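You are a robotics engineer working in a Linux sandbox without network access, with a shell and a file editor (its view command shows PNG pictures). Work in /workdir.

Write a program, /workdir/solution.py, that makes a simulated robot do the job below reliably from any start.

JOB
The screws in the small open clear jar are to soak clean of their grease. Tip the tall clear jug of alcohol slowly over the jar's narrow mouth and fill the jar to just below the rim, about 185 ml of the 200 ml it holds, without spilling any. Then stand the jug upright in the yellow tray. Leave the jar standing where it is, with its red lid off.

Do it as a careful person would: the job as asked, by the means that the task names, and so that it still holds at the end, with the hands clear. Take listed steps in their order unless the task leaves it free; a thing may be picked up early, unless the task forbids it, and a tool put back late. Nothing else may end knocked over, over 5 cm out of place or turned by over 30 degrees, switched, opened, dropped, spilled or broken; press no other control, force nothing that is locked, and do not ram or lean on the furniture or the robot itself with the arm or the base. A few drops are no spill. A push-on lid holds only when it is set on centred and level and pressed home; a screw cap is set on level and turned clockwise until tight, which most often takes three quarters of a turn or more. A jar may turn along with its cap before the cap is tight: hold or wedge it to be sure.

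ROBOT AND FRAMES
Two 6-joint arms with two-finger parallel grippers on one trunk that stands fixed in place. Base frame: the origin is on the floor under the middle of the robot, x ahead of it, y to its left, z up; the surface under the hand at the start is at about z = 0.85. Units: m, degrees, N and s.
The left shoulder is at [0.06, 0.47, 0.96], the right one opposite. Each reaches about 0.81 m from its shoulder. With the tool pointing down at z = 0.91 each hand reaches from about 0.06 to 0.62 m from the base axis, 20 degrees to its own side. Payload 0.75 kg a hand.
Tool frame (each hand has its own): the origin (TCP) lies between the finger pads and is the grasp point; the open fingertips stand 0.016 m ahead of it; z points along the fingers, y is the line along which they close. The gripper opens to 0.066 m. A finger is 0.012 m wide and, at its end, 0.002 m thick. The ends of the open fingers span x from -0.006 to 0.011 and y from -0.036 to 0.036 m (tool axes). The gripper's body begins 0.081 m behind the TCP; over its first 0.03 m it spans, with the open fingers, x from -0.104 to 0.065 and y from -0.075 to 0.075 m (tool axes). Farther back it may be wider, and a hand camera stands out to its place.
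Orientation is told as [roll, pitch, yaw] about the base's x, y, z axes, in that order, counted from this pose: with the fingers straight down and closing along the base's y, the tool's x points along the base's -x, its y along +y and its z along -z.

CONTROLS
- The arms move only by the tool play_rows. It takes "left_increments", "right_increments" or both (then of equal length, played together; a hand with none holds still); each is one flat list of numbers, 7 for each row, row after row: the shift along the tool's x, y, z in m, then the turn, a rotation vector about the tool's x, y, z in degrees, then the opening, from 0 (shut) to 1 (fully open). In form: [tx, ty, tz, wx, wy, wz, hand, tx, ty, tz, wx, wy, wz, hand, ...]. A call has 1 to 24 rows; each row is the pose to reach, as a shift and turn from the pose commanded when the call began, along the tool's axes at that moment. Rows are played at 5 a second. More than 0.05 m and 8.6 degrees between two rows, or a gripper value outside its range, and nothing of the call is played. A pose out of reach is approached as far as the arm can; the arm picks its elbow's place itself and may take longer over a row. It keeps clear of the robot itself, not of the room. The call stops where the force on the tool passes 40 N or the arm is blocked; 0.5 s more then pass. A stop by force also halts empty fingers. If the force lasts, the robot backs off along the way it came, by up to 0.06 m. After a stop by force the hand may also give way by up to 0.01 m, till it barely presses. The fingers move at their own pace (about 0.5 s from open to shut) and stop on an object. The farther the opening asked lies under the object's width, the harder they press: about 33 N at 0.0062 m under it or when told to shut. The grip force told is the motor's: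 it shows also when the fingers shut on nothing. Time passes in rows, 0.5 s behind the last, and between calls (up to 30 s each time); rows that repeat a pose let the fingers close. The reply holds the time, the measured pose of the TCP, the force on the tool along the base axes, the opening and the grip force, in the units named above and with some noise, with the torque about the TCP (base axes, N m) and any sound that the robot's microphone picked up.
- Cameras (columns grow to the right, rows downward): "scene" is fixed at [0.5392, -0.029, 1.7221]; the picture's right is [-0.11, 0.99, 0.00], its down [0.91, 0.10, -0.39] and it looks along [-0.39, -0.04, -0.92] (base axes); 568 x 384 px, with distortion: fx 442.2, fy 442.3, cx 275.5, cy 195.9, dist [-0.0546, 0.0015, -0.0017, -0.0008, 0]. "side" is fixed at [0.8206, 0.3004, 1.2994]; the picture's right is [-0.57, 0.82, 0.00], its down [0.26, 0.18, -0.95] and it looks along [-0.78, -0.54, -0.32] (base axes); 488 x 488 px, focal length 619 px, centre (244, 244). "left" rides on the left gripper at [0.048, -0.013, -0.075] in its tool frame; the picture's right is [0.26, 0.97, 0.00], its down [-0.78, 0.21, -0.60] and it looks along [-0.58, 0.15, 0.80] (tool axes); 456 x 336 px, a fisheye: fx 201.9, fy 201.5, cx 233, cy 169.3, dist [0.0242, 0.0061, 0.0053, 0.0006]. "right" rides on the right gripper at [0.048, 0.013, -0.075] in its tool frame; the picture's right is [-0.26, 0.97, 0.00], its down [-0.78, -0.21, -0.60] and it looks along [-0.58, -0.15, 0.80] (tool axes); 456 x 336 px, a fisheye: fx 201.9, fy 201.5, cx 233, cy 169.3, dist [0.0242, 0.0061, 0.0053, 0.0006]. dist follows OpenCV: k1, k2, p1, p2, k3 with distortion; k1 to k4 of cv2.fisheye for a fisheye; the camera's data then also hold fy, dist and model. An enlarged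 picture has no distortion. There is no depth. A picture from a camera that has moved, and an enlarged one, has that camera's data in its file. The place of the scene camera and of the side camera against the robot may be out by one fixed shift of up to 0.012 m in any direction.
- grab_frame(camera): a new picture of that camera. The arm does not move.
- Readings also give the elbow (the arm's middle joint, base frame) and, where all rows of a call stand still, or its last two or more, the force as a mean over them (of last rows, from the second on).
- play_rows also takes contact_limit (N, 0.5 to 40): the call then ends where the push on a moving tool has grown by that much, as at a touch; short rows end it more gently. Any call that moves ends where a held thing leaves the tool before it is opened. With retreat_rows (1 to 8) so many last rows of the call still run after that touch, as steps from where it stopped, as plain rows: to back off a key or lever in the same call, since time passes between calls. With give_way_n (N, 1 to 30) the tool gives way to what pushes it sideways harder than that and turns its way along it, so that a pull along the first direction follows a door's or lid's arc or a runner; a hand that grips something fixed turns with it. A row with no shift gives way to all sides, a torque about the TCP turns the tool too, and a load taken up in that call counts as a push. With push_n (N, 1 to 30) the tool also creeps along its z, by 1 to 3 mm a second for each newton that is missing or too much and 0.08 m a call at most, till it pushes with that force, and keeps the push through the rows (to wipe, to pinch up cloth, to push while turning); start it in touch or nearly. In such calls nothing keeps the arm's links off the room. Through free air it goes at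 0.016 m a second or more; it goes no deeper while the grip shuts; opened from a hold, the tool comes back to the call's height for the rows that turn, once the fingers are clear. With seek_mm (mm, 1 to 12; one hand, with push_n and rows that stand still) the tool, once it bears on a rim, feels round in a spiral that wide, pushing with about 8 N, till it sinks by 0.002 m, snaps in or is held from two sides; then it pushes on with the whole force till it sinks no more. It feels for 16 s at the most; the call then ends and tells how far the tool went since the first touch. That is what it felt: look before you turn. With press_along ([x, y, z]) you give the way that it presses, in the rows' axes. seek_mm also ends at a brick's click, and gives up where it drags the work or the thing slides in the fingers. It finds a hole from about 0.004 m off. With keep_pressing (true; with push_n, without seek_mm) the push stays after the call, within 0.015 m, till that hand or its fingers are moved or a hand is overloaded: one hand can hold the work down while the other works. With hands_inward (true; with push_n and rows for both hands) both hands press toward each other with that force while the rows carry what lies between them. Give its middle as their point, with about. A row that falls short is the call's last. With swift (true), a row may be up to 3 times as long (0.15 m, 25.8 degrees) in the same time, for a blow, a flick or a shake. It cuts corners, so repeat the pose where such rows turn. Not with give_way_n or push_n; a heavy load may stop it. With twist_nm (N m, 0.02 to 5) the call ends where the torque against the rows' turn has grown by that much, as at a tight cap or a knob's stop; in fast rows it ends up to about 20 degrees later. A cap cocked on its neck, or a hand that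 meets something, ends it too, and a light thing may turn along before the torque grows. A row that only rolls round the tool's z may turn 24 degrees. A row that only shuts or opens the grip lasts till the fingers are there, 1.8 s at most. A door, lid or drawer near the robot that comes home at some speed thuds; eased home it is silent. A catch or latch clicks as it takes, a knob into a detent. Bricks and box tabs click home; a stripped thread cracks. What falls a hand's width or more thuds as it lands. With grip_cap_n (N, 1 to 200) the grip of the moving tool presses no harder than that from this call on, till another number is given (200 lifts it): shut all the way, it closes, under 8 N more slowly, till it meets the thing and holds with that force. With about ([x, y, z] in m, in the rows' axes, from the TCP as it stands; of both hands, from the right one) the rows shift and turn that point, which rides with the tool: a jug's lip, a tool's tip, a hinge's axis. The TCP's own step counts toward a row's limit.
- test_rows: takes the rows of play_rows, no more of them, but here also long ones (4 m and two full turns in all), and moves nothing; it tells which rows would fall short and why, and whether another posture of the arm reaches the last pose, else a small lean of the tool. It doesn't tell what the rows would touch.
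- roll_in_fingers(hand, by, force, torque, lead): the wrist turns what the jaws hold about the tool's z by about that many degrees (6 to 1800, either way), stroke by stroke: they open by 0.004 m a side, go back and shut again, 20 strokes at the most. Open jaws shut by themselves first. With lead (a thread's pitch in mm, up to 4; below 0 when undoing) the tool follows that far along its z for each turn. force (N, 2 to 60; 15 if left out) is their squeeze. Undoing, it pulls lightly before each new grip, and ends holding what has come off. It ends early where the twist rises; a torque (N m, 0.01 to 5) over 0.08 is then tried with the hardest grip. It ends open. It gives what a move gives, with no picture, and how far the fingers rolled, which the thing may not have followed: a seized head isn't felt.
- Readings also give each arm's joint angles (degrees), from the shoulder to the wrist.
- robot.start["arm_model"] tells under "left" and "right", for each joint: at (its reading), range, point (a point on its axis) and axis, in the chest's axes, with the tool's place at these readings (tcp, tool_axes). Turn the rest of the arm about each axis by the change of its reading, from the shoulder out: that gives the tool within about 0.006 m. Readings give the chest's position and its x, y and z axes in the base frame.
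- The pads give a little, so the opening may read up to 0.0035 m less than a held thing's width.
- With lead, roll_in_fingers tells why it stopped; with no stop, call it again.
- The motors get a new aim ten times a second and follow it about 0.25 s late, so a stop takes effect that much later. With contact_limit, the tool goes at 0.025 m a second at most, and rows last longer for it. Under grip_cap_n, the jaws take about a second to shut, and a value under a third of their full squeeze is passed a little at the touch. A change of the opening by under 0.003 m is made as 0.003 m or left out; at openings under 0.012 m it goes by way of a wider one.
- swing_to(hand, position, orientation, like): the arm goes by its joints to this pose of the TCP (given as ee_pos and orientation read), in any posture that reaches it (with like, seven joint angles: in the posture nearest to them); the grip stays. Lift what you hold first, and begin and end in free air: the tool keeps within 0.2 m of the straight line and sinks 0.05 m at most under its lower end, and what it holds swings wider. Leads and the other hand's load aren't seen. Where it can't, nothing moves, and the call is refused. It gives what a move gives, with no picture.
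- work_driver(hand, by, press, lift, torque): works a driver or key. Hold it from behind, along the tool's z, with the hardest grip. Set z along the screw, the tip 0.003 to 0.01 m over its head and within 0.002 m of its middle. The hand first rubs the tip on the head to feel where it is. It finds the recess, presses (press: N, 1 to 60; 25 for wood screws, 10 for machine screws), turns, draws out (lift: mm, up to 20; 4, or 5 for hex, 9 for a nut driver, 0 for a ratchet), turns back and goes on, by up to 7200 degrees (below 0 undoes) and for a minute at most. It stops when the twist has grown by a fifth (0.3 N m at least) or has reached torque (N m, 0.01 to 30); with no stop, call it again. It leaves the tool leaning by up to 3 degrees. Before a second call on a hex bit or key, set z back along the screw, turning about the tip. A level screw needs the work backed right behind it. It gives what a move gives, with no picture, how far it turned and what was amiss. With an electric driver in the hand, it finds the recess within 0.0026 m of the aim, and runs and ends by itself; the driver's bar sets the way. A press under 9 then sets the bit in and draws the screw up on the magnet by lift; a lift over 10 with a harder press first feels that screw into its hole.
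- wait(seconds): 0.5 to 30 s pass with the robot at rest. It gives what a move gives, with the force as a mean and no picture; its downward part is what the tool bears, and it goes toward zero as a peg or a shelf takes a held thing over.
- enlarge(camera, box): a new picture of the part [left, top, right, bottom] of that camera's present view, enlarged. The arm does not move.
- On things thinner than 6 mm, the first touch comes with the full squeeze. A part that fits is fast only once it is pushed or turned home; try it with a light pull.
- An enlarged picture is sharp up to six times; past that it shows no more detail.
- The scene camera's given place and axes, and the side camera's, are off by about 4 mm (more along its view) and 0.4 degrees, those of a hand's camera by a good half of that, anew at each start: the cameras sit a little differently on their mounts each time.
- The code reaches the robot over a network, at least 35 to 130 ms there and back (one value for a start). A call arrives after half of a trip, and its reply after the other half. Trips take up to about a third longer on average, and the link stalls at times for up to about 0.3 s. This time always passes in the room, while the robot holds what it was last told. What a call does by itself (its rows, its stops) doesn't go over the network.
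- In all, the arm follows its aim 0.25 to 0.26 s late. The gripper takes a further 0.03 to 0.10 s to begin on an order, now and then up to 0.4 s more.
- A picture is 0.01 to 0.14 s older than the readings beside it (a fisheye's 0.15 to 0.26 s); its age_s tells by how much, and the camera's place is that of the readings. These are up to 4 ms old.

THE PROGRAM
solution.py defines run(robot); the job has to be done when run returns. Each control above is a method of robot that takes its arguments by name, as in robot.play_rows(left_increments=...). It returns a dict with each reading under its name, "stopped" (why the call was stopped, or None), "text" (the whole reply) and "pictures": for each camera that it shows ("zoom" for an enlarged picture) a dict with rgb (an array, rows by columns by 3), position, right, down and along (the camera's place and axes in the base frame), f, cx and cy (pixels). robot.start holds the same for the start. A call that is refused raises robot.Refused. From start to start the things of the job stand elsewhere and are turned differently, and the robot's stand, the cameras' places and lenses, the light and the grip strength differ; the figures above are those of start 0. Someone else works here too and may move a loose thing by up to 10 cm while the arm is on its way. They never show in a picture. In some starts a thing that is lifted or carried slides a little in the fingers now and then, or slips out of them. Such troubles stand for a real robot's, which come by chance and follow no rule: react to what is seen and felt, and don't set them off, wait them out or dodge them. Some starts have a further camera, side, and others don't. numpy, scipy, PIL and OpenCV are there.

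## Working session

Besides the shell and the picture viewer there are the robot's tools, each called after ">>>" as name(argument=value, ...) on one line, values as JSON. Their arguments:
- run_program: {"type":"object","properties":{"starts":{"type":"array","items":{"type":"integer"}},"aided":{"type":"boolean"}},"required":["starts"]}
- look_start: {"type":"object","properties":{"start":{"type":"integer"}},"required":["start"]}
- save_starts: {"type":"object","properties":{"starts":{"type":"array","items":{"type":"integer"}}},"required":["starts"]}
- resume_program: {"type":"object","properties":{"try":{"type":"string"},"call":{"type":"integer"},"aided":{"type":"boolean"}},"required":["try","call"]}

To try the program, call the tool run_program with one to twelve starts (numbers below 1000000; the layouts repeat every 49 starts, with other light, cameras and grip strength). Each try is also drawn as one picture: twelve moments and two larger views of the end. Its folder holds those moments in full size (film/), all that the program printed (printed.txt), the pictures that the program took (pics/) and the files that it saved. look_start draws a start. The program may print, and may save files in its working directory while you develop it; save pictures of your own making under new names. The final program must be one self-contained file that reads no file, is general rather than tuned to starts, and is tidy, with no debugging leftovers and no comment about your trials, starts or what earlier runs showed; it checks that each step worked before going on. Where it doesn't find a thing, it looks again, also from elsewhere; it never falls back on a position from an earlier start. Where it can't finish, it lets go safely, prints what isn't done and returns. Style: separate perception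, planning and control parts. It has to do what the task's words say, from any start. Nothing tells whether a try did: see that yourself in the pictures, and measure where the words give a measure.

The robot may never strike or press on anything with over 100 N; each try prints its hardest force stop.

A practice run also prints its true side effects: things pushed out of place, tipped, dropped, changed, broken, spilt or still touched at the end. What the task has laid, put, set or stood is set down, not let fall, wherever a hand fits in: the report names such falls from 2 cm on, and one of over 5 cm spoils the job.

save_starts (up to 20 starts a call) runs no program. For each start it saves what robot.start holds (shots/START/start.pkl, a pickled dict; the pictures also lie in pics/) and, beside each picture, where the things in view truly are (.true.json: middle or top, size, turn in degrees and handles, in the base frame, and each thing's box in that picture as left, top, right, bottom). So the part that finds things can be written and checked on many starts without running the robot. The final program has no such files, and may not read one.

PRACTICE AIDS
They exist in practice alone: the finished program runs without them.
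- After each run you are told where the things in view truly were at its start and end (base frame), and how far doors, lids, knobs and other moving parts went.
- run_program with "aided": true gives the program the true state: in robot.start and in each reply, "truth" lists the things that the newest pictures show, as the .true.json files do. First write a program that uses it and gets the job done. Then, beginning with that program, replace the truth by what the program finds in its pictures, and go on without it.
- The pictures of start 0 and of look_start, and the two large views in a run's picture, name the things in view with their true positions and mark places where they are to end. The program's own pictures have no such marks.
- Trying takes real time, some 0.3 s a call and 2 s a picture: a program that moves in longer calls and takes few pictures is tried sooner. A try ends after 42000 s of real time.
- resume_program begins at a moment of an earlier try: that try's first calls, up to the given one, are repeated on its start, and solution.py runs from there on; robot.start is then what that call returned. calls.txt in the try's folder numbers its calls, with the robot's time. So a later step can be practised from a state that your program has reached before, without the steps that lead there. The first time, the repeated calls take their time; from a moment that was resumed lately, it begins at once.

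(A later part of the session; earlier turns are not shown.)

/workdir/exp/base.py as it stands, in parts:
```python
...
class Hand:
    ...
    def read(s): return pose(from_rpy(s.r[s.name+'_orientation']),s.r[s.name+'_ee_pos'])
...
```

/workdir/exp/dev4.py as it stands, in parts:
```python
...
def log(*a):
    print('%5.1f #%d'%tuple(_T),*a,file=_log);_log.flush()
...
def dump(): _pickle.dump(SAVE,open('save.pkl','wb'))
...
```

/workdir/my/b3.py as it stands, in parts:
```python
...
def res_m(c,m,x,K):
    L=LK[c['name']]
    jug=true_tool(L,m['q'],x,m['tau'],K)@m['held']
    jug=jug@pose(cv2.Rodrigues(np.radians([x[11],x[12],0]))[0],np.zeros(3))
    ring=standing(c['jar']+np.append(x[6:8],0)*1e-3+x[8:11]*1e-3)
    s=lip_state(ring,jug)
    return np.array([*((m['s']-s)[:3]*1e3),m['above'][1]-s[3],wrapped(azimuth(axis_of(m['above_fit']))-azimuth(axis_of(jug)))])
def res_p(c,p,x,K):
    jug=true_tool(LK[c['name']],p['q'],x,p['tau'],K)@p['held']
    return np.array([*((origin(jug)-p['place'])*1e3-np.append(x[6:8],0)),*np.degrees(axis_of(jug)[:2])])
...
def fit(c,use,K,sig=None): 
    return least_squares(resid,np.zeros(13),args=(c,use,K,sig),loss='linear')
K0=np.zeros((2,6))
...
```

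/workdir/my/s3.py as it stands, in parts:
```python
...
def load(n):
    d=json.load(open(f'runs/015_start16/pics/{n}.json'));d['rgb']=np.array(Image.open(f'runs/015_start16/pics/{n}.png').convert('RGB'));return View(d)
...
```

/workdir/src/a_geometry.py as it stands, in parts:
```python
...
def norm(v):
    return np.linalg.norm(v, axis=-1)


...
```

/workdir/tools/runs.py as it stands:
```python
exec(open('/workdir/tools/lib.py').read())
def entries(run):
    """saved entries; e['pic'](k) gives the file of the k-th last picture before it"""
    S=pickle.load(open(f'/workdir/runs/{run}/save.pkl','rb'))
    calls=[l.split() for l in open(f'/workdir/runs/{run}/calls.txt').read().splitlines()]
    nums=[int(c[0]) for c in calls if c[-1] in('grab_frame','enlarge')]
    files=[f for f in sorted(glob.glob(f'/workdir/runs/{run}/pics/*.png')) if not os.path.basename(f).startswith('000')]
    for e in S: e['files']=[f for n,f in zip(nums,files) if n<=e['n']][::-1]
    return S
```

```bash
cd /workdir; grep -E "survey|reach_for|take_places|SETBACK" runs/018_start6/log.txt runs/018_start29/log.txt | cut -c1-200; cat > my/b4.py <<'E'
exec(open('/workdir/my/b3.py').read().split("if __name__")[0])
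from scipy.optimize import minimize
P=[c for c in P if c['run'] not in('018_start6','018_start29')]
# linearise every run round its fit: r(x,K) = r0 + Jx x + JK K ; extra params: tool tilt (3)
def full(c,x,K):
    return np.concatenate([res_p(c,c['picks'][-1],x,K),res_p(c,c['picks'][0],x,K)]+[res_m(c,m,x,K) for m in c['ms']])
LIN=[]
for c in P:
    x0=fit(c,range(len(c['ms'])),K0).x;r=full(c,x0,K0)
    Jx=np.array([(full(c,x0+0.01*np.eye(13)[j],K0)-r)/0.01 for j in range(13)]).T
    JK=np.array([(full(c,x0,K0+0.1*np.eye(12)[j].reshape(2,6))-r)/0.1 for j in range(12)]).T
    LIN.append((c,r-Jx@x0,Jx,JK))
pickle.dump(LIN,open('my/lin.pkl','wb'))
E
python my/b4.py; cat > my/b5.py <<'E'
import pickle,numpy as np
from scipy.optimize import minimize
np.set_printoptions(precision=2,suppress=True,linewidth=170)
LIN=pickle.load(open('my/lin.pkl','rb'))
def parts(h,c):
    s=np.exp(h)
    sig=np.array([*s[:6],s[6],s[6],s[7],s[7],s[8],s[9],s[9]])
    n=[s[10],s[10],s[11],s[12],s[12]]*2
    for m in c['ms']:
        g=1 if m['good'] else 2.5
        n+=[s[13],s[14]*g,s[15],s[16]*g,s[17]*g]
    return sig,np.array(n)
def solve(h,useK):
    H=np.eye(12)*(1/30**2 if useK else 1e9);g=np.zeros(12);Cs=[]
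    for c,r,Jx,JK in LIN:
        sig,n=parts(h,c);C=(Jx*sig**2)@Jx.T+np.diag(n**2);Ci=np.linalg.inv(C);Cs.append((C,Ci))
        H+=JK.T@Ci@JK;g+=JK.T@Ci@r
    K=-np.linalg.solve(H,g)
    nll=sum(0.5*(r+JK@K)@Ci@(r+JK@K)+0.5*np.linalg.slogdet(C)[1] for (c,r,Jx,JK),(C,Ci) in zip(LIN,Cs))
    return nll,K,np.sqrt(np.diag(np.linalg.inv(H)))
h0=np.log([1.5,1.5,1.5,2.5,2.5,2.5,8,3,3,1,2.5,2.5,.8,1,1,1,.7,.9])
for useK in (0,1):
    o=minimize(lambda h:solve(h,useK)[0]+0.05*((h-h0)**2).sum(),h0,method='L-BFGS-B');nll,K,sK=solve(o.x,useK)
    print('K',useK,'nll %.1f'%nll,'sig',np.exp(o.x));print(K.reshape(2,6),sK.reshape(2,6))
    B=[]
    for c,r,Jx,JK in LIN:
        n0=c['portions'][0]['at'];sig,n=parts(o.x,c);k=10+5*n0;rr=r+JK@K
        J=Jx[:k]/n[:k,None];x=-np.linalg.solve(J.T@J+np.diag(1/sig**2),J.T@(rr[:k]/n[:k]))
        e=rr+Jx@x;d=e[k:k+3]-e[k-5:k-2]
        if c['ms'][n0]['good'] and c['ms'][n0-1]['good']:
            B.append([*d,*e[k:k+3]])
        if useK: print('%-12s'%c['run'],c['name'],d,e[k:k+5],x[:6])
    B=np.array(B);print('rms',np.sqrt((B**2).mean(0)),'mean',B.mean(0))
E
python my/b5.py
```

```text
runs/018_start6/log.txt:  3.4 #7 survey jug [ 405.6 -293.   970. ] jar [ 439.8 -124.8  917. ] tray [ 262.3 -228.9  878.1] (1.12s)
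runs/018_start6/log.txt: 11.7 #11 reach_for offset [  6.9 -11.7  -0.5] up [ 0.0417 -0.0868  0.9954] (0.38s)
runs/018_start6/log.txt: 37.5 #34 take_places yaw -100.0 skew 0 brim 52.3 seen [17.2 -2.3 -7.5] [ 0.0222 -0.0014  0.9998] eye -97 0.28 (0.54s)
runs/018_start29/log.txt:  5.8 #7 survey jug [ 439.7 -178.4  970. ] jar [458.   31.7 917. ] tray [ 285.6 -103.8  887.2] (1.15s)
runs/018_start29/log.txt: 15.1 #11 reach_for offset [-13.2  -4.5  -2.1] up [0.0172 0.016  0.9997] (0.42s)
runs/018_start29/log.txt: 36.6 #30 take_places yaw -80.0 skew -50 brim 48.6 seen [ 3.9 -1.1 14.7] [-0.0354  0.0074  0.9993] eye -114 0.32 (1.03s)
K 0 nll 882.9 sig [1.04 0.27 0.41 3.2  2.   2.17 8.89 2.3  0.28 0.66 0.88 1.76 1.11 0.94 0.74 0.98 0.46 0.48]
[[-0.  0.  0. -0. -0. -0.]
 [-0. -0. -0. -0. -0.  0.]] [[0. 0. 0. 0. 0. 0.]
 [0. 0. 0. 0. 0. 0.]]
rms [1.37 1.3  1.01 1.1  1.23 0.85] mean [-0.02  0.67  0.05 -0.24  0.5   0.4 ]
K 1 nll 861.4 sig [1.08 0.2  0.3  3.2  1.91 2.15 8.38 2.26 0.27 0.64 0.87 1.61 1.15 0.95 0.71 0.97 0.45 0.48]
[[ -0.     0.46   0.86 -15.6  -15.63  -0.  ]
 [ -0.    -0.57  -0.45  13.82  13.67   2.95]] [[30.    0.23  0.42  5.01  5.66 30.  ]
 [30.    0.48  1.09  7.79  7.6  29.57]]
017_start17  left [ 0.49  1.58 -0.16] [0.09 2.09 0.91 0.29 0.21] [ 1.22 -0.23 -0.63 -6.16  2.94  0.16]
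017_start22  left [ 3.58  0.06 -1.52] [ 2.73  0.6  -1.08 -0.63  0.26] [-0.59 -0.02 -0.06  4.54 -1.83  1.21]
017_start24  right [ 0.67  0.77 -1.01] [ 0.16  0.32 -0.63  0.04 -0.26] [-1.12 -0.08 -0.11  2.66 -1.53  0.73]
017_start26  right [ 2.96  1.87 -1.79] [ 1.25  1.03 -0.22  0.14  1.06] [-0.14  0.17  0.16  0.17  0.73  0.  ]
017_start28  left [ 0.8  -0.76  0.9 ] [ 0.36 -0.93  0.67 -1.15 -0.83] [-1.49  0.3   0.35  4.71  3.26 -4.21]
017_start29  right [-0.47 -0.51 -0.16] [-0.46 -0.43 -0.13  0.03 -0.06] [-0.05 -0.03 -0.19 -0.72 -1.01  1.7 ]
017_start3   left [-0.7   2.44  1.65] [-0.56  2.03  0.36  0.53  0.47] [ 0.79  0.02 -0.09 -4.09  0.12  1.62]
017_start33  right [-0.69  0.44 -0.7 ] [-0.32 -0.27  0.47 -1.21 -0.42] [-0.92 -0.11 -0.06  3.   -2.31  0.12]
017_start34  left [-1.65  0.07  1.01] [-0.76 -0.34 -0.23  0.18 -0.29] [ 0.32  0.11  0.1  -1.23  3.16  1.32]
017_start35  left [ 0.77  0.57 -1.37] [ 1.2  -0.01 -0.78  0.33  0.2 ] [ 0.13  0.03  0.05  0.52  0.88 -2.5 ]
017_start6   right [-1.66 -0.44  0.78] [-2.32 -0.73  1.31  0.14  0.65] [ 1.64  0.13  0.16 -4.66  0.1   0.47]
018_start24  right [ 0.42 -0.58 -0.51] [ 0.07 -0.26 -0.27  0.29 -0.28] [-1.14 -0.09 -0.13  2.56 -1.45  0.81]
018_start28  left [ 0.08 -0.26 -0.38] [-0.51 -0.34 -0.64 -0.34 -0.38] [-1.57  0.34  0.45  4.85  3.17 -3.92]
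018_start3   left [0.56 2.93 0.71] [-0.13  2.62  0.84  0.5   1.38] [ 0.86  0.04 -0.07 -3.73  0.61  2.76]
018_start33  right [ 0.04 -0.12 -0.93] [ 0.27  0.   -1.28 -0.22 -0.57] [-0.35 -0.1   0.    2.6  -2.91  1.42]
018_start34  left [-0.2   0.66  0.07] [-0.44  0.9   0.54  1.03 -0.41] [ 0.82  0.07  0.2  -1.32  3.06  1.32]
018_start35  left [0.66 0.53 0.28] [-0.26  0.6   0.86 -0.26  0.24] [-0.43  0.05  0.19  1.    0.11 -1.7 ]
018_start36  left [-2.42  0.35 -0.63] [-1.99  0.45 -0.06  0.4  -0.3 ] [-0.9   0.02  0.12  0.52 -0.88 -0.97]
018_start37  left [ 0.2  -0.44 -0.84] [-0.51 -0.73  0.55  0.5  -0.67] [ 1.    0.09  0.07 -2.21 -1.56  0.2 ]
018_start38  left [ 3.99  0.31 -3.13] [ 3.38  1.49 -1.83  2.15  1.51] [-0.48  0.01 -0.09  4.3   1.47 -1.69]
019_start17  left [ 1.61  1.59 -0.37] [ 1.42  0.92  0.31 -0.52  0.68] [ 1.09 -0.35 -0.59 -6.07  2.54 -0.61]
019_start24  left [ 1.72  0.64 -0.39] [ 1.59  0.6  -0.47 -0.36 -0.11] [ 0.47 -0.13 -0.12  0.06 -0.8  -0.07]
019_start26  right [ 2.51  1.44 -1.45] [0.75 1.7  0.49 0.17 0.91] [ 0.02  0.13  0.08 -0.1   1.13 -1.13]
019_start29  right [-0.54  0.54 -0.35] [-0.45  0.66 -0.29  0.15  0.36] [ 0.03 -0.03 -0.18 -0.81 -0.95  1.76]
019_start3   left [-1.13  2.72  2.37] [-1.24  1.77  1.49  0.5   0.35] [ 0.73  0.03 -0.11 -3.88  0.14  1.77]
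019_start34  left [-0.8   0.92  0.88] [-0.29  0.37  0.05  0.3   0.08] [ 0.32  0.1   0.19 -1.12  3.15  1.23]
019_start35  left [-0.35 -1.45  0.11] [-0.54 -1.98  0.76  1.46 -0.37] [-0.49 -0.05  0.13  1.21  0.26 -1.9 ]
019_start36  left [ 1.76  0.3  -0.41] [ 0.92  0.34  0.33  0.59 -0.19] [-0.79  0.01  0.12  0.45 -0.72 -0.73]
019_start37  left [-0.88 -0.05  1.78] [-0.5  -0.1   2.55  0.   -0.21] [ 0.87 -0.01  0.07 -2.18 -1.54  0.01]
019_start38  left [ 2.43  1.53 -0.02] [2.72 1.66 0.32 1.3  1.07] [-0.55 -0.05 -0.13  4.32  1.71 -0.61]
019_start6   right [ 0.41 -0.2  -0.23] [-0.09 -0.32  0.3   0.45  0.34] [ 1.72  0.12  0.18 -4.71  0.   -0.32]
rms [1.32 1.22 0.99 1.04 1.14 0.84] mean [ 0.15  0.59  0.03 -0.09  0.41  0.34]
```

```bash
cd /workdir; cat > my/b6.py <<'E'
import pickle,numpy as np
np.set_printoptions(precision=2,suppress=True,linewidth=170)
LIN=pickle.load(open('my/lin.pkl','rb'))
sig=np.array([1.0,0.3,0.4,3.2,2,2.2,8,8,2.3,2.3,0.5,0.7,0.7])
def noise(c):
    n=[1.2,1.2,2,1.1,1.1]*2
    for m in c['ms']:
        g=1 if m['good'] else 2.5
        n+=[1,0.8*g,1,0.5*g,0.5*g]
    return np.array(n)
for lab,usep,usem in(('pick lean only',[3,4],[]),('pick',[0,1,2,3,4],[]),('pick+tilt',[0,1,2,3,4],[3]),('pick+tilt+az',[0,1,2,3,4],[3,4]),('lean+tilt+az',[3,4],[3,4]),('pick+state',[0,1,2,3,4],[0,1,2,3]),('all',[0,1,2,3,4],[0,1,2,3,4])):
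    B=[];F=[]
    for c,r,Jx,JK in LIN:
        n0=c['portions'][0]['at'];n=noise(c);k=10+5*n0
        idx=[5*i+j for i in(0,1) for j in usep]+[10+5*i+j for i in range(n0) for j in usem]
        J=Jx[idx]/n[idx,None];x=-np.linalg.solve(J.T@J+np.diag(1/sig**2),J.T@(r[idx]/n[idx]))
        e=r+Jx@x;d=e[k:k+4]-e[k-5:k-1]
        if c['ms'][n0]['good'] and c['ms'][n0-1]['good']: B.append(d);F.append(e[k-5:k])
    B=np.array(B);F=np.array(F);print('%-15s'%lab,'drift rms',np.sqrt((B**2).mean(0)),'max',np.abs(B).max(0),'| abs rms',np.sqrt((F**2).mean(0)),'max',np.abs(F).max(0))
E
python my/b6.py
```

```text
pick lean only  drift rms [1.4  1.28 1.13 0.59] max [3.41 2.81 2.22 1.16] | abs rms [ 9.99 13.78  3.21  0.94  1.57] max [26.48 21.78  8.19  2.73  4.44]
pick            drift rms [1.29 1.25 1.07 0.65] max [2.6  2.82 2.61 1.21] | abs rms [4.85 3.53 2.11 0.88 1.51] max [15.42 10.46  4.82  2.14  3.47]
pick+tilt       drift rms [1.33 1.37 1.01 0.65] max [2.62 3.24 2.4  1.28] | abs rms [4.73 3.2  1.83 0.35 1.52] max [14.9   9.5   3.4   0.89  3.29]
pick+tilt+az    drift rms [1.34 1.27 1.   0.63] max [2.77 3.02 2.29 1.21] | abs rms [4.33 2.9  1.84 0.35 0.29] max [11.42  7.78  3.67  0.9   0.77]
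lean+tilt+az    drift rms [1.46 1.33 1.04 0.58] max [3.33 3.14 2.15 1.15] | abs rms [ 9.44 12.56  3.06  0.37  0.27] max [21.59 23.1   6.59  0.92  0.69]
pick+state      drift rms [1.38 1.41 1.02 0.66] max [2.84 3.43 2.4  1.27] | abs rms [0.69 0.4  0.86 0.35 1.44] max [1.8  0.88 1.98 0.89 3.02]
all             drift rms [1.38 1.29 1.01 0.64] max [2.92 3.15 2.28 1.23] | abs rms [0.67 0.4  0.86 0.35 0.3 ] max [1.75 0.92 2.   0.89 0.85]
```

```bash
cd /workdir; cp -r src old/src_019; cat tools/ed.py; grep -n "\bup\b" src/f_plan.py src/i_carry.py src/j_pour.py src/k_job.py | grep -v '"""' | cut -c1-170
```

```text
def sub(f,a,b):
    s=open(f).read();assert s.count(a)==1,(f,a,s.count(a));open(f,'w').write(s.replace(a,b))
def between(f,a,b,new):
    s=open(f).read();assert s.count(a)==1,(f,a,s.count(a));i=s.index(a);j=s.index(b,i) if b else len(s);open(f,'w').write(s[:i]+new+s[j:])
src/f_plan.py:22:    def __init__(self, links, held, up=UP):
src/f_plan.py:23:        self.links, self.held, self.up = links, held, up
src/f_plan.py:26:    def pinch(cls, links, lean, surface=0.054, up=UP):
src/f_plan.py:36:        return cls(links, inverse(pose(R, [-radius, 0, -depth] - pads * x)), up)
src/f_plan.py:41:        return Grip(self.links, self.held @ pose(turn(UP, opposite + skew), np.zeros(3)), self.up)
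src/f_plan.py:68:        jugs = pose(turn_onto(UP, self.up) @ turn(UP, YAWS), places[:, None])
src/f_plan.py:76:        angles = Rotation.from_matrix(turn_onto(self.up, UP) @ jug[:3, :3]).as_euler("ZYX", degrees=True)
src/f_plan.py:81:        R = turn_onto(UP, self.up) @ R.reshape(stances.shape[:-1] + (3, 3)) @ self.held[:3, :3].T
src/f_plan.py:124:        harm = feet[:, 1:, 2] - TABLE_Z + 0.001 * angle_between(axis_of(jugs[:, 1:]), grip.up)
src/f_plan.py:152:    up, tilt = axis_of(ring), np.asarray(tilt, float)
src/f_plan.py:156:    lip = origin(ring) + ahead[..., None] * (heading(yaw) @ turn_onto(UP, up).T) + height[..., None] * up
src/f_plan.py:157:    return jug_pose(lip, yaw, tilt, up)
src/f_plan.py:163:    A mere trickle breaks up into spray, so the flow is started and cut off promptly and kept steady in between.
src/f_plan.py:209:    jugs = jug_pose(lip + np.arange(0, 0.2, 0.01)[:, None] * inwards, yaw, STAGE_TILT, grip.up)
src/f_plan.py:254:    ring, tilts = standing(jar, grip.up), np.linspace(brim - LINE_UP[-1][0], LAST_TILT, 8)
src/i_carry.py:62:        self.grip.up, self.offset = axis_of(jug), origin(jug) - self.bench.jug
src/i_carry.py:74:        self.grip = Grip(self.arm.links, inverse(self.arm.pose) @ jug, self.grip.up)
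src/i_carry.py:133:        self.grip.up = self.up_at(self.grip.tool(jug))
src/i_carry.py:134:        return pose(turn_onto(axis_of(jug), self.grip.up) @ jug[:3, :3], origin(jug))
src/i_carry.py:166:    def lower(self, up):
src/i_carry.py:170:            before, aim = arm.pose, shifted(start, -depth * up)
src/i_carry.py:172:                arm.follow(blend(shifted(aim, step * up), aim, np.arange(1, 4) / 3), in_free_air=False)
src/i_carry.py:178:            trail, progress = (origin(arm.pose) - origin(aim)) @ up, (origin(before) - origin(arm.pose)) @ up
src/i_carry.py:198:        arm.move(shifted(arm.pose, (self.grip.depth() + FINGERS_CLEAR) * self.grip.up), 0.05)
src/j_pour.py:68:        grip.up = carrier.up_at(pose(TOOL_DOWN, jar))
src/j_pour.py:71:                grip.up = carrier.up_at(grip.skewed(self.plan.skew).tool(self.plan.stage))
src/j_pour.py:89:        self.ring = standing(bench.jar + carrier.offset, carrier.grip.up)
src/j_pour.py:117:        jug, up = self.carrier.jug(), axis_of(self.ring)
src/j_pour.py:123:        from_hand = sighting.from_hand(view, jug, up)
src/j_pour.py:133:        self.ring = ring_for(state, jug, up)
src/j_pour.py:185:        up, jug = axis_of(self.ring), self.carrier.jug()
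src/j_pour.py:186:        lip, back = lip_of(jug, up), turn(np.cross(axis_of(jug), up), CUT_OFF_TILT * CUT_OFF)
src/j_pour.py:187:        self.arm.follow(pose(back, lip - back @ lip + np.outer(0.01 * CUT_OFF, up)) @ self.arm.pose)
```

```bash
cd /workdir; for d in runs/01[0-9]_start*; do if grep -q -E "not where|has moved|stay in" $d/printed.txt 2>/dev/null; then echo "$d: $(grep -E 'not where|has moved|stay in' $d/printed.txt | cut -c1-80 | tr '\n' '|')"; fi; done; python - <<'E'
import glob,re,numpy as np
for d in sorted(glob.glob('runs/01[5-9]_start*')):
    try: log=open(d+'/log.txt').read()
    except: continue
    S=[[np.array(g.split(),float) for g in m] for m in re.findall(r'survey jug \[([^\]]*)\] jar \[([^\]]*)\] tray \[([^\]]*)\]',log)]
    ev=[(m.start(),m.group(1)) for m in re.finditer(r' (survey jug|set_down at|let_go)',log)]
    out=[]
    k=0;prev=None;touched=False
    for _,e in ev:
        if e=='survey jug':
            s=S[k];k+=1
            if prev is not None:
                for i,n in enumerate(('jug','jar','tray')):
                    dd=np.linalg.norm((s[i]-prev[i])[:2])
                    if dd>6 and not (n=='jug' and touched): out.append(f'{n} {dd:.0f}')
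            prev=s;touched=False
        else: touched=True
    if out: print(d,out)
E
```

```text
runs/012_start38: Pouring from another direction, because the jar is not where it stood|Pouring from another direction, because the jar is not where it stood|
runs/015_start16: A step failed, because the tray is not where it stood|
runs/015_start28: A step failed, because the jug is not where it stood|
runs/016_start34: A step failed, because the jug is not where it stood|A step failed, because the jug is not where it stood|
runs/017_start17: A step failed, because the jug is not where it stood|
runs/017_start35: A step failed, because the jug is not where it stood|
runs/015_start28 ['tray 21', 'jug 64', 'tray 11']
runs/016_start10 ['tray 6']
runs/017_start35 ['jug 51', 'jug 38']
```

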